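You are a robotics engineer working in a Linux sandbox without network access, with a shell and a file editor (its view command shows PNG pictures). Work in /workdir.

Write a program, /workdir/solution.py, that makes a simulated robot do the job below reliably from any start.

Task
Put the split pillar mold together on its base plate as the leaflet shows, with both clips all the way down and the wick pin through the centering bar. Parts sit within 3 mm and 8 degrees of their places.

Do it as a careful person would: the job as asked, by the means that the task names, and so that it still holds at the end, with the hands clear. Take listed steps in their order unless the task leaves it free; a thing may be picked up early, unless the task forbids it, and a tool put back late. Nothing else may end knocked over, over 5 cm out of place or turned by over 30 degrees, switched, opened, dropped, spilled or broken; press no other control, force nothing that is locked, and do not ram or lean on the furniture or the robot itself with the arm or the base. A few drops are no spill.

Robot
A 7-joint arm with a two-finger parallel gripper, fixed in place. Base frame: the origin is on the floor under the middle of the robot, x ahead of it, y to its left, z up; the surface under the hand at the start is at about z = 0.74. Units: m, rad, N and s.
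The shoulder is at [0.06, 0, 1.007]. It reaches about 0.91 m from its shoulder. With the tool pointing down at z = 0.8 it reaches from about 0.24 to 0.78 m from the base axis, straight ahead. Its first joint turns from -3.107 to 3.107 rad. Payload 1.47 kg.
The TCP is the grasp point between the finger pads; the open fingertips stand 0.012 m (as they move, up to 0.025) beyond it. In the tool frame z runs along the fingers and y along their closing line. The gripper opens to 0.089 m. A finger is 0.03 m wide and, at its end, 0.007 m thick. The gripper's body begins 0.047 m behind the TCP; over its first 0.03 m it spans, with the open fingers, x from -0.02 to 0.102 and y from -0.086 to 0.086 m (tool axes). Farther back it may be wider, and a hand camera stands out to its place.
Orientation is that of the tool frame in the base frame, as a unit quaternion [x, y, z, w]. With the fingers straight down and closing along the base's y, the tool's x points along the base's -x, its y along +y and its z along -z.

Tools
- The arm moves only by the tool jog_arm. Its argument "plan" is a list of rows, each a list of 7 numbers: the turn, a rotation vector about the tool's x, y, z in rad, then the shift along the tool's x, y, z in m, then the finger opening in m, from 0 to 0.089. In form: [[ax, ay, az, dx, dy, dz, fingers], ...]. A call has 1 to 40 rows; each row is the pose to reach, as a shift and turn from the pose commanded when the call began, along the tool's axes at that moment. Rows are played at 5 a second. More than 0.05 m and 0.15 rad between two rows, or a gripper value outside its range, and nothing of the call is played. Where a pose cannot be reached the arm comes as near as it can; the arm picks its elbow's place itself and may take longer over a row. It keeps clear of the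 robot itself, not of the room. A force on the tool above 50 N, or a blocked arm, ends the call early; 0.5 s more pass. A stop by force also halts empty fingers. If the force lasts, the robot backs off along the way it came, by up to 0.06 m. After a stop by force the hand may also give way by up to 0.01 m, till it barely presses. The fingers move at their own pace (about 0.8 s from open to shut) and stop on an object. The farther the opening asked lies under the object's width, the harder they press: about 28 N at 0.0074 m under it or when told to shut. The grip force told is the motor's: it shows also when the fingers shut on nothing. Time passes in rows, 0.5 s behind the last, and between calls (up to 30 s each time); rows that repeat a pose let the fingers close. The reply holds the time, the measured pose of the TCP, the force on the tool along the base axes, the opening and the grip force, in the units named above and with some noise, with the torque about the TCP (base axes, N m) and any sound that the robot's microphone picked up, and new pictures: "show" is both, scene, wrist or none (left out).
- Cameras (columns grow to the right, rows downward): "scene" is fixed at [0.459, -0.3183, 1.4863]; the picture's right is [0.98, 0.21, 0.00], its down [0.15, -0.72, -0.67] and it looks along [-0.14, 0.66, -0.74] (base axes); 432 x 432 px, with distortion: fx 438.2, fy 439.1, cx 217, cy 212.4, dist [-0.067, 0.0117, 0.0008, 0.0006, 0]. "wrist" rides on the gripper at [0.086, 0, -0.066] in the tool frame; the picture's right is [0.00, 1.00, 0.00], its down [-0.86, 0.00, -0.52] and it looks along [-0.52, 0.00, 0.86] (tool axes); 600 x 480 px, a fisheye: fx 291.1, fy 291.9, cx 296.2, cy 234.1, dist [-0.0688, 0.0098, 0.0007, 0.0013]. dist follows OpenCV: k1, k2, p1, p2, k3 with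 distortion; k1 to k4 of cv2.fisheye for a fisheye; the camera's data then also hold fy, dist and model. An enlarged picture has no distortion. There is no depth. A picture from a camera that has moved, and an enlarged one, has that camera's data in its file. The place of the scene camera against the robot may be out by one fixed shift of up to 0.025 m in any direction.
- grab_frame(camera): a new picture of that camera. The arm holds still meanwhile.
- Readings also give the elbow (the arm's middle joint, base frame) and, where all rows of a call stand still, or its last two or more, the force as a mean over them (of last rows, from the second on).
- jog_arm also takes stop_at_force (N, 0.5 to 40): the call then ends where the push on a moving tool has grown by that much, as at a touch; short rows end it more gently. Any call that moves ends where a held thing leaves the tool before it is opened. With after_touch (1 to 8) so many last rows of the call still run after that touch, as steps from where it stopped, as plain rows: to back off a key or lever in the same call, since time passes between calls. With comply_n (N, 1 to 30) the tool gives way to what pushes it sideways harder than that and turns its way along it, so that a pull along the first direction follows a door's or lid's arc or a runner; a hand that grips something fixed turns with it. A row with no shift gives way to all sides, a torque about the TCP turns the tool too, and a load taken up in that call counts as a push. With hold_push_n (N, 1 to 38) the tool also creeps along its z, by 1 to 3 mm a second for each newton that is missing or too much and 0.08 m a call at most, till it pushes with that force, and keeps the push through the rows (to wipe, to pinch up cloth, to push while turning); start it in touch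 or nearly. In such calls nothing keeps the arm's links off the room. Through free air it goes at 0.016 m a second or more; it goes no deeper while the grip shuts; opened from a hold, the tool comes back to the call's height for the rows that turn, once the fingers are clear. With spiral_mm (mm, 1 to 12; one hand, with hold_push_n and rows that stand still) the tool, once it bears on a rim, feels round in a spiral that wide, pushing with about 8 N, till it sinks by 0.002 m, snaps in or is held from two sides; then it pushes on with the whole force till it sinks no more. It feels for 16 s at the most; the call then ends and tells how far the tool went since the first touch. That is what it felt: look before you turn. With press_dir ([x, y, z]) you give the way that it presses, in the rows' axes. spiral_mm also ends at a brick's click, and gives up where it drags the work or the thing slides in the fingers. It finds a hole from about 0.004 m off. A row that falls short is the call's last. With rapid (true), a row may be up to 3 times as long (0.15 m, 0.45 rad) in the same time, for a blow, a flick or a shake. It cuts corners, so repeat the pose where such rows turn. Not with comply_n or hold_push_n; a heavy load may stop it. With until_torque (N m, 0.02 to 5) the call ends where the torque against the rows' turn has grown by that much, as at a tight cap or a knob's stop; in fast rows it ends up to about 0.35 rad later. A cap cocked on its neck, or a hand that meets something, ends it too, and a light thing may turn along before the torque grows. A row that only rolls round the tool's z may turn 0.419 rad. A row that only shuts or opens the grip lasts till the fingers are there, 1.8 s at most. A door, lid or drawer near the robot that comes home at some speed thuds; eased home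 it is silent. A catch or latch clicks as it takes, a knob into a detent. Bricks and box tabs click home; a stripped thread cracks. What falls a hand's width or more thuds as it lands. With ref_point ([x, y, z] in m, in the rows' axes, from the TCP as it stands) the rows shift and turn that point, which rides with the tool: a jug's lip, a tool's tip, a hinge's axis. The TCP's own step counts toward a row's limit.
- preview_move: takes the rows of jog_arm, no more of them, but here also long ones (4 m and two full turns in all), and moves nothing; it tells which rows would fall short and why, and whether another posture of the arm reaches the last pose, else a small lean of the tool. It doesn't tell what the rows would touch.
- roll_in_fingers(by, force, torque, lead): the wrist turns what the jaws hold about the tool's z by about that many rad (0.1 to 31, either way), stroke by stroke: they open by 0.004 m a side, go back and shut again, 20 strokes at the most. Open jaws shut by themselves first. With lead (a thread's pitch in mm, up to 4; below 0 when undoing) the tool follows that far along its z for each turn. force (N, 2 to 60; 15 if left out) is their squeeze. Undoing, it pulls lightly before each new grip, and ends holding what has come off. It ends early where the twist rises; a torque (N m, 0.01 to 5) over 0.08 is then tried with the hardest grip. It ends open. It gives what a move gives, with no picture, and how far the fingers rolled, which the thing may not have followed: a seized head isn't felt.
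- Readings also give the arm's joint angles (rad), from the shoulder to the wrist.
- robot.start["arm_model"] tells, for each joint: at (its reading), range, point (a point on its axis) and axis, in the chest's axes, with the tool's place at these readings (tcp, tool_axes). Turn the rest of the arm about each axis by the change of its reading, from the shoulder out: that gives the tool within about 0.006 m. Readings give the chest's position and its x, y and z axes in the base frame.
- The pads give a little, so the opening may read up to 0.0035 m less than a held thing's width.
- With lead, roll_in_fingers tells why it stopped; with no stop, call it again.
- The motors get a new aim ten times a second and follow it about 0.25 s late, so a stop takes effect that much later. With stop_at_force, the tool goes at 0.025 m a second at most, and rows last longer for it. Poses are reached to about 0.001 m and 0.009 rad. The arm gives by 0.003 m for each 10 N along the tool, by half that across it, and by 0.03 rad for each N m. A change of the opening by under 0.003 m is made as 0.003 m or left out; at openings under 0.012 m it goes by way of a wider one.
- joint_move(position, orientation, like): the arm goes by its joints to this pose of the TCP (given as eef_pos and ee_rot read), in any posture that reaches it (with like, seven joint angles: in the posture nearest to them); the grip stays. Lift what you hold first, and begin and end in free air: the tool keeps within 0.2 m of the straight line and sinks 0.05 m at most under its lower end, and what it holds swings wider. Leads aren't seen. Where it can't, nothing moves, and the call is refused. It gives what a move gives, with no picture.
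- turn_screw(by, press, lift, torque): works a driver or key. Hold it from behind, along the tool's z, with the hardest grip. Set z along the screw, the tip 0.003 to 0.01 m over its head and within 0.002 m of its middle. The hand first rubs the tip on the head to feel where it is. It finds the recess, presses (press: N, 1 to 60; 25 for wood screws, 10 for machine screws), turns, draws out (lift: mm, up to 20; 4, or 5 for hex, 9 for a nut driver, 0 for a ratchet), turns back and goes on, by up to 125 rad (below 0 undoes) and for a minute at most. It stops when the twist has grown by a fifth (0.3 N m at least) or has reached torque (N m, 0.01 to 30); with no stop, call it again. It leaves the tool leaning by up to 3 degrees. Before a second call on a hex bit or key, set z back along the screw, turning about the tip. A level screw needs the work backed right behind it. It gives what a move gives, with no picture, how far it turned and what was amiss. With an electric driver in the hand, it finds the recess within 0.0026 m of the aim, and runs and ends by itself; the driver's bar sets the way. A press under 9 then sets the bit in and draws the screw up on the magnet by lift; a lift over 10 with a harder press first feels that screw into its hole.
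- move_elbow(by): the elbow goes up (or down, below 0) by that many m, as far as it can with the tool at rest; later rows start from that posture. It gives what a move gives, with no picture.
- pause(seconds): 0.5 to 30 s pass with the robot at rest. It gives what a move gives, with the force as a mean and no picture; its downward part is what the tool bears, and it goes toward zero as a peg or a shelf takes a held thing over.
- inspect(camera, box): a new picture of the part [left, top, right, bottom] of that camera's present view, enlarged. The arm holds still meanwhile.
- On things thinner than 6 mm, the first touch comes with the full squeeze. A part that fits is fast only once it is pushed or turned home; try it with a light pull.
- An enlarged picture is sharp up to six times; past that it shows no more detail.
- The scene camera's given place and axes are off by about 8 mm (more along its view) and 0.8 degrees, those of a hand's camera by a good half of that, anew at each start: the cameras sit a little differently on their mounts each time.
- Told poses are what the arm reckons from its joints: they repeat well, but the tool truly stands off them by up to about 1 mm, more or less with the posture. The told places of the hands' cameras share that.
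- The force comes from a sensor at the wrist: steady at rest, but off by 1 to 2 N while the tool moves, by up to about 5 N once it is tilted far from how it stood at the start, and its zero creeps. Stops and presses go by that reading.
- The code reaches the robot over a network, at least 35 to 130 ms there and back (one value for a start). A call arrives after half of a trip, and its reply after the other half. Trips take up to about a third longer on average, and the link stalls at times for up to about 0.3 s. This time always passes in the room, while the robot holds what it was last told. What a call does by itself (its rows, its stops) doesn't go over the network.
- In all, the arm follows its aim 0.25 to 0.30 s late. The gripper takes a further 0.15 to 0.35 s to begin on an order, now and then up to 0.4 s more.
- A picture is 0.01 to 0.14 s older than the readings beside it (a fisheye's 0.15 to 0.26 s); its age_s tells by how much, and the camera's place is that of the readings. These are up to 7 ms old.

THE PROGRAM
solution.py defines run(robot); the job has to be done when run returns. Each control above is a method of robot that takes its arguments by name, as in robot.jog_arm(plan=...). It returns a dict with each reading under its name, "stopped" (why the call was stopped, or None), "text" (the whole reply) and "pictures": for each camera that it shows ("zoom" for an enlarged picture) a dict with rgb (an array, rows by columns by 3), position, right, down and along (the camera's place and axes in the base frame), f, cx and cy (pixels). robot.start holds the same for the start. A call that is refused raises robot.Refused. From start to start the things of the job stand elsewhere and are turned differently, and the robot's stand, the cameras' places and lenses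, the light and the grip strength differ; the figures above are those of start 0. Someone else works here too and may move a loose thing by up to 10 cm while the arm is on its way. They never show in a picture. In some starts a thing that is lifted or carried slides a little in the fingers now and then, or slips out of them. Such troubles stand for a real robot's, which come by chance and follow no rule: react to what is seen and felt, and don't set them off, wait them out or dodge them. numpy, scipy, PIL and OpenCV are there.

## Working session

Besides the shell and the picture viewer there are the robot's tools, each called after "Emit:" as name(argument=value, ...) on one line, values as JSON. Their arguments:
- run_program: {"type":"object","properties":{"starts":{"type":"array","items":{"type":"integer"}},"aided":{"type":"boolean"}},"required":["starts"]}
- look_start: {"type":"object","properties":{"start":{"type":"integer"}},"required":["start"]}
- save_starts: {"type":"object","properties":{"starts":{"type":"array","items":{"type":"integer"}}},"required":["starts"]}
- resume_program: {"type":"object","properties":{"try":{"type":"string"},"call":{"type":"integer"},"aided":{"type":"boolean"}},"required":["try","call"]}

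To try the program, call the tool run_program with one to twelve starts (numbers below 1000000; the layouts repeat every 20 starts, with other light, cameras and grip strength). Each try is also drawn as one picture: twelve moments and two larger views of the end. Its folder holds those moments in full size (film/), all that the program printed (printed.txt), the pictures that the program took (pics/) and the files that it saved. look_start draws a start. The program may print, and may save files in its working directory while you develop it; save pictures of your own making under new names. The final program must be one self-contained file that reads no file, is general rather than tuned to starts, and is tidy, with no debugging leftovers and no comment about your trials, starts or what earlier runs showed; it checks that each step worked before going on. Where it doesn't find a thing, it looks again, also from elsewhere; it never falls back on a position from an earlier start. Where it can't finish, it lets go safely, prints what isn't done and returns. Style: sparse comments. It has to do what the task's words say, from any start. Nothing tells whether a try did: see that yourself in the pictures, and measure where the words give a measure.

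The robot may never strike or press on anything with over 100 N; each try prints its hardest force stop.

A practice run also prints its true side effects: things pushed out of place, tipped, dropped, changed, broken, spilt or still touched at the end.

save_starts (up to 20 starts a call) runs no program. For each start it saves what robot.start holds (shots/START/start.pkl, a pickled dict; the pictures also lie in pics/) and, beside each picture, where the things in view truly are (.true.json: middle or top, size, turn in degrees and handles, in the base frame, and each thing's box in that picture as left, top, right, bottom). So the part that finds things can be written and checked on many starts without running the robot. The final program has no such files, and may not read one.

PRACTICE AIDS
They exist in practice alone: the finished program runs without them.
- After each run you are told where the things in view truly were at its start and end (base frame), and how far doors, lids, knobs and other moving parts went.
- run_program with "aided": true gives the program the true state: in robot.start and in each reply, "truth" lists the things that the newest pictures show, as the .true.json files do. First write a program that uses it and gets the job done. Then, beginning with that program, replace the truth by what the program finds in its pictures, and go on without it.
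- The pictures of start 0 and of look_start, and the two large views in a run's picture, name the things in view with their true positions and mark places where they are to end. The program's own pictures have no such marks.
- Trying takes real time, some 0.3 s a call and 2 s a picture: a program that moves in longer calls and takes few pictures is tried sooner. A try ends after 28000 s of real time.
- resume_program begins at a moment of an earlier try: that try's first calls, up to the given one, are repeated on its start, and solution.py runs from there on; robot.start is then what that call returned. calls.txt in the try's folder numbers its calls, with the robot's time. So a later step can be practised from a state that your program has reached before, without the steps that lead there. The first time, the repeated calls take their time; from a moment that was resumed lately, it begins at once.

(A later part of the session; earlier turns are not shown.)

View /workdir/runs/033_start78/film.png

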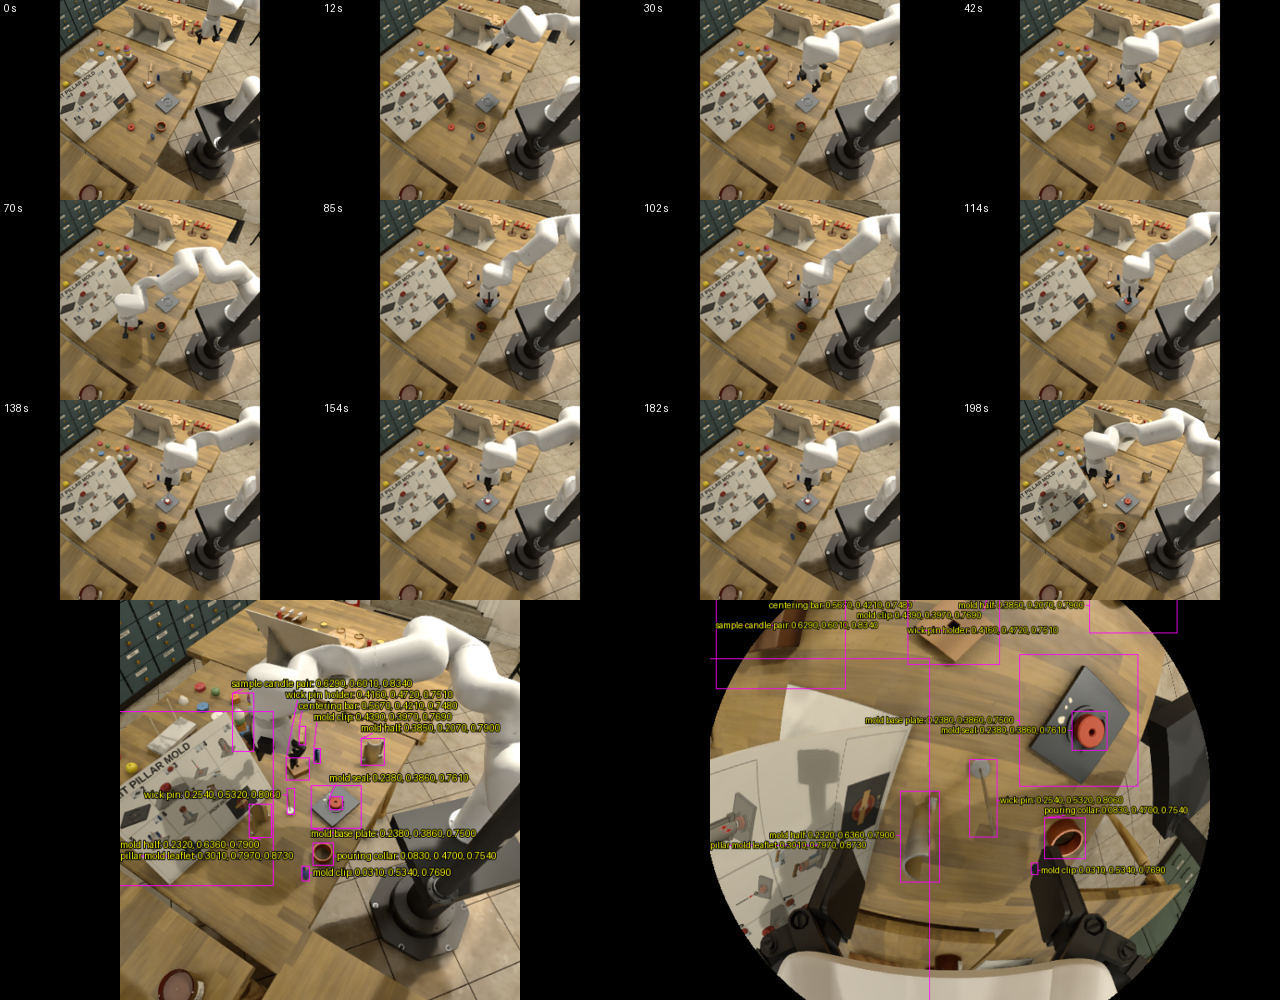

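```bash
cd /workdir/dev; wc -l p*.py; cat p1_core.py p6_parts.py
```

```text
  131 p1_core.py
  156 p2_fit.py
  191 p3_shapes.py
  238 p4_arm.py
  181 p5_find.py
  143 p6_parts.py
  269 p7_bench.py
  198 p8_plan.py
  312 p9_job.py
 1819 total
"""Assembles the split pillar mold: seal, wick pin, two halves, two clips, collar, centering bar."""
from copy import copy
from itertools import product

import cv2
import numpy as np
from scipy.ndimage import gaussian_filter1d, maximum_filter1d, minimum_filter1d
from scipy.spatial import cKDTree
from scipy.spatial.transform import Rotation

MM = 1e-3
PI = np.pi
UP = np.array([0.0, 0.0, 1.0])
TABLE = 0.74


# ---------------------------------------------------------------- poses

def pose(p=(0, 0, 0), R=None):
    T = np.eye(4)
    T[:3, 3] = p
    if R is not None:
        T[:3, :3] = R
    return T


def turn(v):
    return cv2.Rodrigues(np.asarray(v, float))[0]


def rotvec(R):
    return Rotation.from_matrix(R[:3, :3]).as_rotvec()


def upright(x, y, z, yaw):
    return pose((x, y, z), turn((0, 0, yaw)))


def nudge(v):
    return pose(v[:3], turn(v[3:6]))


def inv(T):
    return pose(-T[:3, :3].T @ T[:3, 3], T[:3, :3].T)


def apply(T, P):
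    return np.asarray(P, float) @ T[:3, :3].T + T[:3, 3]


def shifted(T, d):
    return pose(T[:3, 3] + d, T[:3, :3])


def about(p, D):
    """The motion D, taken about the point p."""
    return pose(p) @ D @ pose(-np.asarray(p, float))


def apart(A, B):
    return np.linalg.norm((A - B)[:2, 3])


def yaw_of(T):
    return np.arctan2(T[1, 0] - T[0, 1], T[0, 0] + T[1, 1])


def wrap(a):
    return (a + PI) % (2 * PI) - PI


def hand(p, heading, pitch=0.0):
    """Tool pose with the fingers down and the camera looking along `heading`."""
    return pose(p, turn((0, 0, heading)) @ turn((0, pitch, 0)) @ np.diag([-1.0, 1.0, -1.0]))


def heading_of(T):
    return np.arctan2(-T[0, 1], T[1, 1])


# ---------------------------------------------------------------- pictures

class View:
    """A picture, the told pose of its camera and the pose and opening of the hand."""

    def __init__(self, pic, tool=None, opening=None):
        self.rgb = np.ascontiguousarray(pic['rgb'], np.uint8)
        self.h, self.w = self.rgb.shape[:2]
        self.f = np.array([pic['f'], pic.get('fy', pic['f'])], float)
        self.c = np.array([pic['cx'], pic['cy']], float)
        self.dist = pic.get('dist')
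        self.fisheye = pic.get('model') == 'fisheye'
        axes = np.stack([pic['right'], pic['down'], pic['along']], 1)
        self.told = pose(pic['position'], Rotation.from_matrix(axes).as_matrix())
        self.cam = self.told
        self.tool = tool
        self.opening = opening

    def pixels(self, Q):
        x, y, z = Q[..., 0], Q[..., 1], Q[..., 2]
        k = self.dist
        if self.fisheye:
            r = np.hypot(x, y) + 1e-12
            a = np.arctan2(r, z)
            b = a * a
            s = a * (1 + b * (k[0] + b * (k[1] + b * (k[2] + b * k[3])))) / r
            u, v = x * s, y * s
        else:
            z = np.maximum(z, 1e-3)
            u, v = x / z, y / z
            if k is not None:
                b = np.minimum(u * u + v * v, 2.0)
                s = 1 + b * (k[0] + b * (k[1] + b * k[4]))
                u, v = (u * s + 2 * k[2] * u * v + k[3] * (b + 2 * u * u),
                        v * s + k[2] * (b + 2 * v * v) + 2 * k[3] * u * v)
        return np.stack([u, v], -1) * self.f + self.c

    def project(self, P):
        return self.pixels(apply(inv(self.cam), P))

    def inside(self, uv, margin=2):
        ok = ((uv[..., 0] > margin) & (uv[..., 0] < self.w - 1 - margin)
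              & (uv[..., 1] > margin) & (uv[..., 1] < self.h - 1 - margin))
        if self.fisheye:
            ok &= np.linalg.norm(uv - self.c, axis=-1) < 0.96 * self.f[0]
        return ok

    def sample(self, uv):
        uv = uv.astype(np.float32)
        return cv2.remap(self.rgb.astype(np.float32), uv[..., 0], uv[..., 1], cv2.INTER_LINEAR,
                         borderMode=cv2.BORDER_REPLICATE)


# ---------------------------------------------------------------- the parts and their seats

class Grip:
    """A way to take a part to its seat (mm): the point between the two faces, the hand's heading, their
    distance, the opening on the way in, and where the point lies on the pad (along it and from its tip)."""

    def __init__(self, point, heading, width, gap, pad, cost=0, pitches=(0, 0.1, -0.1, 0.2, -0.2, 0.3, -0.3, 0.4, 0.5)):
        self.point, self.pad = np.array(point) * MM, np.array(pad) * MM
        self.heading, self.width, self.gap, self.cost, self.pitches = heading, width * MM, gap * MM, cost, pitches

    def hand(self, pitch):
        """The pose of the hand in the part's frame."""
        x = self.pad[0] or -0.008 * np.clip(pitch / 0.2, -1, 1)
        return hand(self.point, self.heading, pitch) @ pose((-x, 0, self.pad[1] - reach_of_fingers(self.width)))


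class Faces:
    """Two faces to take a part by however it lies (mm): the hand's heading, their distance, the opening
    on the way in, and two corners of the patch midway between them."""

    def __init__(self, heading, width, gap, low, high, cost=0):
        self.heading, self.width, self.gap, self.cost = heading, width * MM, gap * MM, cost
        self.patch = lattice(low, high, 2.5) * MM

    def hand(self, heading, pitch, clear):
        """The hand in the part's frame that covers most of the patch while it is clear, and the share covered."""
        G = hand(self.patch.mean(0), heading, pitch) @ pose((0, 0, -reach_of_fingers(self.width)))
        tips = lattice((-0.03, 0, -0.03), (0.03, 0, 0.03), 0.0015)
        Q = apply(inv(hand(self.patch.mean(0), heading, pitch)), self.patch) - tips[:, None]
        share = ((np.abs(Q[..., 0]) < 0.014) & (np.abs(Q[..., 2] + 0.018) < 0.017)).mean(1)
        share *= (share * len(self.patch) > 3) & clear(apply(G, hand_corners(self.width) + tips[:, None]))
        k = np.argmax(share - np.linalg.norm(tips, axis=1) * (share > 0))
        return G @ pose(tips[k]), share[k]


def snug(grip):
    """The same grip for a tight spot, with the fingers opened only just enough."""
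    other = copy(grip)
    other.gap, other.cost = max(grip.width + 0.0065, 0.013), grip.cost + 2
    return other


class Kind:
    """A kind of part. `turns` counts its turns about the upright that look alike, `tips` are the turns
    that leave it lying, and a two-ended part is the same upside down."""

    def __init__(self, name, shape, turns, grips=(), faces=(), tips=(), two_ended=False, foot=0, top=None):
        self.name, self.shape, self.top, self.two_ended = name, shape, top or shape, two_ended
        self.grips, self.faces = [*grips, *map(snug, grips)], [*faces, *map(snug, faces)]
        self.corners, self.height = shape.corners, shape.corners[:, 2].max()
        self.radius = np.hypot(self.corners[:, 0], self.corners[:, 1]).max()
        self.turns, self.round = turns, turns > 2
        self.spins = [upright(0, 0, 0, a) for a in np.arange(turns) * 2 * PI / turns]
        self.rests = [pose(UP * (TABLE + foot * MM)), *map(shape.lying, tips)]

    def yaws(self, rest):
        if abs(rest[2, 2]) < 0.99:
            return np.arange(0, 2 * PI, min(0.2, 0.004 / self.shape.size))
        return [0.0] if self.round else np.arange(0, 2 * PI / self.turns, min(0.2, 0.004 / self.radius))

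    def flipped(self, T):
        return T @ about(self.shape.middle, pose(R=turn((PI, 0, 0))))

    def settled(self, T):
        """The pose T, set exactly on the table if it nearly rests there."""
        if self.two_ended and T[2, 2] < -0.7:
            T = self.flipped(T)
        if self.round:
            T = T @ upright(0, 0, 0, -np.arctan2(T[2, 0], T[2, 1]))
        for rest in self.rests:
            X = upright(0, 0, 0, yaw_of(T @ inv(rest))) @ rest
            X = shifted(X, (apply(T, self.shape.middle) - apply(X, self.shape.middle)) * (1, 1, 0))
            if np.abs(apply(X, self.corners) - apply(T, self.corners)).max() < 0.003:
                return X
        return T


SIDE, BACK, OVER = (PI / 2, 0, 0), (-PI / 2, 0, 0), (PI, 0, 0)
PIN_TILT = 1.66
PLATE = Kind('base plate', plate_shape(), 2)
SEAL = Kind('seal', seal_shape(), 24, [Grip((0, 0, 10), 0, 39, 56, (0, 5))],
            [Faces(0, 39, 54, (0, 0, 2), (0, 0, 14))], [SIDE], True)
PIN = Kind('wick pin', pin_shape(), 24,
           [Grip((0, 0, 112), 0, 4, 26, (0, 15)),
            *(Grip((0, 0, z), 0, 4, 16, (-11.5, 3.5), 3, (-0.8, -0.9, -1.0)) for z in (85, 70, 105))],
           [Faces(0, 4, 16, (0, 0, z), (0, 0, z + 30), k) for k, z in enumerate((35, 60, 90))], [(PIN_TILT, 0, 0)], foot=14)
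HALF = Kind('half', half_shape(), 1,
            [Grip((0, 1, 94), -PI / 2, 48.5, 62, (-11.5, 5.5)), Grip((0, 1, 94), PI / 2, 48.5, 62, (11.5, 5.5), 2)],
            [Faces(PI / 2, 71.6, 86, (0, 0.5, 42), (0, 4.5, 74))], [SIDE, BACK], top=rim_shape())
CLIP = Kind('clip', clip_shape(), 1, [Grip((0, 0, 43), PI, 17.5, 32, (-8, 13)), Grip((0, 0, 49), 0, 17.5, 32, (10, 9), 4)],
            [Faces(heading, width, width + 10, (-x, -y, z), (x, y, z + 30)) for z in (1, 27)
             for heading, width, x, y in ((0, 17.5, 5.5, 0), (PI / 2, 12.7, 0, 8))],
            [SIDE, (0, PI / 2, 0), (0, -PI / 2, 0)], True)
COLLAR = Kind('collar', collar_shape(), 24, [Grip((0, 0, 14), 0, 56.5, 72, (0, 8))],
              [Faces(0, 56.5, 71, (0, 0, 1), (0, 0, 26.5))], [SIDE, OVER])
BAR = Kind('centering bar', bar_shape(), 2, [Grip((0, 0, 12.5), 0, 16, 32, (0, 4.8))],
           [Faces(PI / 2, 79.6, 89, (0, -7.5, 0.5), (0, 7.5, 16)),
            *(Faces(0, 16, 26, (x - 14, 0, 9), (x + 14, 0, 16), 6) for x in (0, -24, 24))], [SIDE, OVER])
PUSHER = Grip((0, 0, 0), 0, 3, 3, (0, 0))
HOLDER = Shape([Body(lathe((42, -14), (42, 8)))])
THROAT = throat_shape()


class Seat:
    """Where a part ends on the plate, how high over that it is free, and the force that stops it."""

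    def __init__(self, kind, x, z, yaw, free, force, push_fit=False):
        self.kind, self.free, self.force, self.push_fit = kind, free * MM, force, push_fit
        self.pose = upright(0, 0, 0.013, yaw) @ pose((x * MM, 0, z * MM))
        self.part = None


def leaflet_steps():
    return [[Seat(SEAL, 0, 0, 0, free=8, force=5, push_fit=True)],
            [Seat(PIN, 0, 8, 0, free=9, force=5)],
            [Seat(HALF, 0, 0, yaw, free=19, force=6) for yaw in (0, PI)],
            [Seat(CLIP, 33.6, 18, yaw, free=70, force=8, push_fit=True) for yaw in (0, PI)],
            [Seat(COLLAR, 0, 89, 0, free=12, force=6)],
            [Seat(BAR, 0, 110.4, 0, free=30, force=5)]]


class Part:
    def __init__(self, kind):
        self.kind, self.pose, self.seat = kind, None, None
        self.misses = []

    @property
    def middle(self):
        return apply(self.pose, self.kind.shape.middle)

    @property
    def solids(self):
        return [apply(self.pose, b.corners) for b in self.kind.shape.bodies]


class Plan:
    """A way to move a part: the grip, the hand in the part's frame, and where the part ends,
    which is a pose on the plate if there is a seat and a pose on the table if there is none."""

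    def __init__(self, cost, grip, hand, goal, seat=None):
        self.cost, self.grip, self.hand, self.goal, self.seat = cost, grip, hand, goal, seat
```

```bash
cd /workdir/dev; cat p9_job.py
```

```text
# ---------------------------------------------------------------- the job

class Job(Bench):
    def __init__(self, robot):
        super().__init__(robot)
        self.plan = self.bias = None

    def see_held(self, standing=False):
        """Measures how the held part sits in the fingers. Returns whether it was made out.

        One picture tells the distance badly; its bias is learnt while the part still stands on its support.
        """
        arm, kind = self.arm, self.held.kind
        view = arm.look(apply(arm.tool @ self.in_hand, kind.corners), 0.008)
        pad = inv(arm.tool) @ upright(*apply(arm.tool, (0, 0, 0.015)), heading_of(arm.tool))
        ray = apply(inv(arm.mount) @ self.in_hand, kind.corners.mean(0))
        ray /= np.linalg.norm(ray)
        if standing:
            self.bias, play, slides = 0.0, [0.002, 0.002, 0.0002, 0.01, 0.004, 0.08, 0.002], [(0, 0)]
        else:
            play = [0.0003, 0.0003, 0.003, 0.01, 0.005 if kind is PIN else 0.04, 0.02, 0.0015]
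            slides = [(0, 0), (-0.006, 0), (-0.013, 0), (0, 0.12), (0, -0.12), (-0.005, 0.25), (-0.005, -0.25)]
        blockers, best = fingers(view), None
        for z, pitch in slides:
            at = lambda x: pad @ nudge(x[:6] + (0, 0, z, 0, pitch, 0)) @ inv(pad) @ self.in_hand
            seen = lambda x: shifted(inv(arm.mount) @ at(x), ray * (self.bias + x[6]))
            fit = Fit(lambda x: [(view, kind.shape, seen(x), blockers)], play, 4 * MM)
            fit.pose = at(fit.x)
            if best is None or fit.score > best.score + 0.05:
                best = fit
            if best.score > 0.55:
                break
        if best.score < 0.75 * self.GOOD:
            return False
        self.in_hand = best.pose
        self.bias += best.x[6] * standing
        return True

    def depth(self, H, part):
        """How far the fingers of the hand at H reach below the top of a part."""
        tips = apply(H, box((-15, 15), (0,), (25,)) * MM)
        return apply(part.pose, part.kind.corners)[:, 2].max() - tips[:, 2].min()

    def pick(self, part, plan):
        """Takes a part up. Returns whether it is in the hand."""
        arm, before = self.arm, part.pose
        at = lambda lift: shifted(part.pose @ plan.hand, UP * lift)
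        depth = self.depth(at(0), part)
        there = self.go(self.over(at(0))) and arm.lower(at(depth + 0.04), grip=plan.grip.gap, hold=2)
        there = there and self.see(part, 4 * MM)
        there = there and arm.lower(at(depth + 0.012), hold=2) and self.see(part, 2 * MM)
        if there and arm.move(at(depth + 0.008)):
            if not arm.move(at(0), step=0.004, stop_at_force=6):
                there = arm.tool[2, 3] < at(0.002)[2, 3] and arm.move(shifted(arm.aim, UP * 0.002))
            if there:
                arm.move(grip=0, hold=3)
                self.held, self.plan, self.in_hand = part, plan, inv(arm.tool) @ part.pose
                if abs(arm.opening - plan.grip.width) < 0.002 and (self.see_held(standing=True) or not plan.seat):
                    arm.holding = arm.opening
                    arm.move(shifted(arm.aim, UP * 0.02), step=0.005)
                    return True
                self.release()
            arm.move(shifted(arm.aim, UP * (depth + 0.02)), step=0.01)
        part.misses.append(before)
        self.rise()
        arm.move(grip=OPEN, hold=2)
        self.find_again(part, part.middle)
        return False

    def carry(self, H):
        """Takes the held part to over the hand pose H."""
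        path = self.chain.solve(H) is not None and Planner(self, self.held).route(H)
        if not (path and self.arm.follow(path) or self.go(self.over(H))):
            raise GiveUp(f'the arm cannot take the {self.held.kind.name} to its place')

    def release(self):
        """Opens the fingers and lifts them off the part."""
        arm, part = self.arm, self.held
        part.pose = arm.tool @ self.in_hand
        arm.move(grip=self.plan.grip.gap, hold=3)
        self.held = None
        arm.move(shifted(arm.aim, UP * (self.depth(arm.aim, part) + 0.03)), step=0.015)

    def put_down(self, T):
        """Sets the held part down at the pose T."""
        arm, H = self.arm, T @ inv(self.in_hand)
        self.carry(shifted(H, UP * 0.02))
        if not (arm.lower(shifted(H, UP * 0.02)) and arm.move(shifted(H, UP * -0.004), step=0.002, stop_at_force=5)):
            arm.move(shifted(arm.aim, UP * 0.0005))
        self.release()
        self.rise()
        arm.move(grip=OPEN, hold=2)

    def over_seat(self, z, x=0.0, y=0.0, out=0.0):
        """The hand pose that holds the part z over its seat and `out` beside it, shifted by x and y of the hand.

        The second half leans outward, so that the pads keep off the first, and stays clear of it until it is low.
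        """
        D = pose((0, out, z))
        if self.held.kind is HALF and any(p.seat for p in self.parts if p.kind is HALF):
            pads = apply(inv(self.in_hand), box((-15, 15), (0,), (12, 24)) * MM)
            lean = max(0, 0.001 - pads[:, 1].min()) / 0.088
            D = shifted(D, (0, 0.003 * (z > 0.015), 0)) @ about((0, 0.024, 0), pose(R=turn((-lean, 0, 0))))
        H = self.plate.pose @ self.plan.goal @ D @ inv(self.in_hand)
        return shifted(H, turn((0, 0, heading_of(H))) @ (x, y, 0))

    def line_up(self, hover):
        """Brings the held part to hang just over its seat, and measures both."""
        arm, kind = self.arm, self.held.kind
        for _ in range(6):
            if apart(arm.aim, self.over_seat(hover)) > 0.008:
                self.carry(self.over_seat(hover, out=0.06 * (kind is HALF)))
                self.see_held()
                if not self.see_plate():
                    continue
                arm.move(self.over_seat(hover + max(0, (arm.aim - self.over_seat(hover))[2, 3])), step=0.012)
            arm.move(self.over_seat(hover), step=0.015, hold=2, **({'stop_at_force': 6} if kind is HALF else {}))
            self.see_held()
            if self.see_plate() and np.linalg.norm((arm.aim - self.over_seat(hover))[:3, 3]) < 0.003:
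                return
        raise GiveUp(f'the {kind.name} cannot be lined up with its place')

    def insert(self, seat):
        """Lowers the held part into its seat until it touches. Returns how high it then stands."""
        arm, hover = self.arm, seat.free + 0.01
        for x, y in MM * np.array([(0, 0), (0, 0), (1.5, 0), (-1.5, 0), (0, 1.5), (0, -1.5), (3, 0), (-3, 0), (4.5, 0), (-4.5, 0)]):
            self.line_up(hover)
            arm.move(self.over_seat(hover, x, y))
            for z in (0.017, 0.013, -0.008) if seat.kind is HALF else (-0.008,):
                if not arm.move(self.over_seat(z, x, y), step=0.002, stop_at_force=seat.force):
                    break
            height = (arm.tool - self.over_seat(0))[2, 3]
            if height < (0.0055 if seat.push_fit else 0.003):
                return height
            arm.move(shifted(arm.aim, UP * (hover - height)), step=0.005)
        raise GiveUp(f'the {seat.kind.name} does not go into its place')

    def press(self, seat):
        """Pushes a part home with the fingertips. Returns how high it then stands."""
        arm, kind, home = self.arm, seat.kind, self.plate.pose @ seat.pose
        opening, x = (0.0125, 0.008) if kind is CLIP else (0.02, 0.0)
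        ways = [home @ s @ hand((x, 0, kind.height + reach_of_fingers(opening)), a) for s in kind.spins for a in (0, PI)]
        swing = lambda H: abs(wrap(heading_of(H) - heading_of(arm.aim)))
        H = next((H for H in sorted(ways, key=swing) if self.chain.solve(H) is not None), None)
        if H is None or (swing(H) > 0.3 or apart(H, arm.aim) > 0.04) and not self.go(self.over(H)):
            return np.inf
        arm.move(shifted(H, UP * 0.025), grip=opening, step=0.015, hold=3)
        arm.move(shifted(H, UP * 0.008), step=0.01, hold=2)
        height = arm.push(H[2, 3], 38, 18)
        arm.move(shifted(H, UP * 0.002), step=0.004)
        arm.move(shifted(H, UP * 0.045), step=0.015)
        arm.move(grip=OPEN, hold=2)
        return height

    def place(self, part, seat):
        """Puts the held part in its seat and checks that it sits there."""
        height = self.insert(seat)
        self.release()
        if seat.push_fit:
            height = self.press(seat)
        sits = self.inspect_seat(part, self.plan.goal)
        if sits and height < 0.0022:
            part.pose, part.seat, seat.part = self.plate.pose @ seat.pose, seat, part
        else:
            part.misses.append(part.pose)
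            self.find_again(part, part.middle)
            self.adopt(part)

    def adopt(self, part):
        """Counts a part as placed if close pictures have shown it in an empty seat. A push fit is pressed home."""
        kind = part.kind
        ends = [(0, 0, 0), (0, 0, kind.height)] if kind.round else kind.corners
        for k, seat in enumerate(self.seats):
            if part.pose is None or part.seat or seat.kind is not kind or seat.part:
                continue
            home = self.plate.pose @ seat.pose
            off = min((np.abs(apply(home @ s, ends) - apply(part.pose, ends)).max(0) for s in kind.spins), key=max)
            if seat.push_fit and not any(s.part for s in self.seats[k:] if s.kind is not kind):
                sits = (off < (0.0025, 0.0025, 0.007)).all() and self.press(seat) < 0.0022
            else:
                sits = (off < (0.002, 0.002, 0.003)).all()
            if sits:
                part.pose, part.seat, seat.part = home, seat, part

    def check_mold(self):
        """Makes sure that the parts which could have been knocked out of their seats are still there."""
        placed = {kind: sum(p.kind is kind for p in self.parts if p.seat) for kind in (PIN, HALF, COLLAR, BAR)}
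        hidden = {SEAL: placed[PIN], PIN: placed[HALF] > 1, HALF: placed[COLLAR], COLLAR: placed[BAR]}
        self.go(self.over(hand(self.plate.middle, self.chain.azimuth(self.plate.middle) + PI)))
        self.arm.move()
        self.see_plate()
        astray = [p for p in self.parts if p.seat and not hidden.get(p.kind) and not self.inspect_seat(p, p.seat.pose)]
        for part in astray:
            part.seat.part = part.seat = part.pose = None
        for part in astray:
            self.find_again(part, self.plate.middle)
            self.adopt(part)

    def recover(self):
        """Takes stock after a part has slipped out of the fingers."""
        part, spot = self.held, apply(self.arm.tool @ self.in_hand, self.held.kind.shape.middle)
        print(f'The {part.kind.name} slipped out of the fingers; looking for it.')
        self.held = part.pose = None
        self.arm.move(grip=self.plan.grip.gap, hold=3)
        self.rise()
        self.arm.move(grip=OPEN, hold=2)
        self.check_mold()
        self.find_again(part, spot)
        self.adopt(part)

    def loose_near(self, spot, radius):
        """The loose parts that come this near to a spot, the nearest first."""
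        gaps = {p: np.linalg.norm((apply(p.pose, p.kind.corners) - spot)[:, :2], axis=1).min()
                for p in self.parts if not p.seat and p.pose is not None}
        return sorted((p for p in gaps if gaps[p] < radius), key=gaps.get)

    def way_out(self, part, seats):
        """The part to move, and the plan if a grip will do, so that this one can be taken or is out of the way."""
        plan = Planner(self, part).aside()
        for other in () if plan else self.loose_near(part.middle, 0.15):
            planner = Planner(self, part, ignoring=other)
            if other is not part and (any(map(planner.to_seat, seats)) or planner.aside()):
                return other, Planner(self, other).aside(keep_off=part.middle)
        return part, plan

    def choose(self, seats):
        """The part to move next towards filling these seats, and the plan for it if a grip will do."""
        parts = [p for p in self.parts if p.kind is seats[0].kind and not p.seat]
        for part in parts:
            if part.pose is None:
                self.find_again(part, self.plate.middle)
        planners = [Planner(self, p) for p in parts if p.pose is not None]
        if not planners:
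            raise GiveUp(f'the {seats[0].kind.name} was not found')
        orders = [[(p.part, p.to_seat(s)) for p, s in zip(planners, order)] for order in (seats, seats[::-1])[:len(seats)]]
        pairs = min(orders, key=lambda order: sum(plan.cost if plan else 100 for _, plan in order))
        on_plate = self.loose_near(self.plate.middle, 0.052)
        part, plan = min(pairs, key=lambda pair: (pair[0] not in on_plate, pair[1].cost if pair[1] else -1))
        for other in on_plate:
            if other is not part:
                return self.way_out(other, ())
        return (part, plan) if plan else self.way_out(part, seats)

    def shove(self, part):
        """Pushes a part that cannot be gripped a little way into the open."""
        arm, ends = self.arm, Planner(self, part).shove()
        if not (ends and self.go(self.over(ends[0]))):
            raise GiveUp(f'the hand cannot get at the {part.kind.name}')
        begin, end = ends
        arm.move(grip=0, hold=3)
        if arm.lower(shifted(begin, UP * (self.depth(begin, part) + 0.015))) and arm.move(begin, step=0.004, stop_at_force=5):
            arm.move(end, step=0.004, stop_at_force=8)
        travel = (arm.aim - begin)[:3, 3] * (1, 1, 0)
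        arm.move(shifted(arm.aim, -0.08 * travel))
        part.pose = shifted(part.pose, travel)
        self.rise()
        arm.move(grip=OPEN, hold=2)

    def advance(self, seats):
        part, plan = self.choose(seats)
        if not plan:
            self.shove(part)
        elif not self.pick(part, plan):
            return
        elif plan.seat:
            return self.place(part, plan.seat)
        else:
            self.put_down(plan.goal)
        score, part.pose = self.examine(part, part.pose)
        if score < self.GOOD:
            self.find_again(part, part.middle)

    def assemble(self):
        self.find_all()
        for _ in range(40):
            empty = [[seat for seat in step if not seat.part] for step in self.steps]
            if not any(empty):
                self.check_mold()
                if all(seat.part for seat in self.seats):
                    return
                continue
            try:
                self.advance(next(filter(None, empty)))
            except Slipped:
                self.recover()
        raise GiveUp('too many attempts have failed')

    def let_go(self):
        """Sets down what is in the hand, where it came from, and moves the hand clear."""
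        if self.held:
            try:
                self.put_down(self.held.pose)
            except Slipped:
                self.held = None
        self.rise()
        self.arm.move(grip=OPEN, hold=2)


def run(robot):
    job = Job(robot)
    try:
        job.assemble()
    except (GiveUp, robot.Refused) as reason:
        print('Stopped:', reason)
    try:
        job.let_go()
    except (GiveUp, robot.Refused) as reason:
        print('The hand could not be moved clear:', reason)
    missing = [seat.kind.name for seat in job.seats if not seat.part]
    print('Not in place: ' + ', '.join(missing) if missing else 'The mold is put together.')
```

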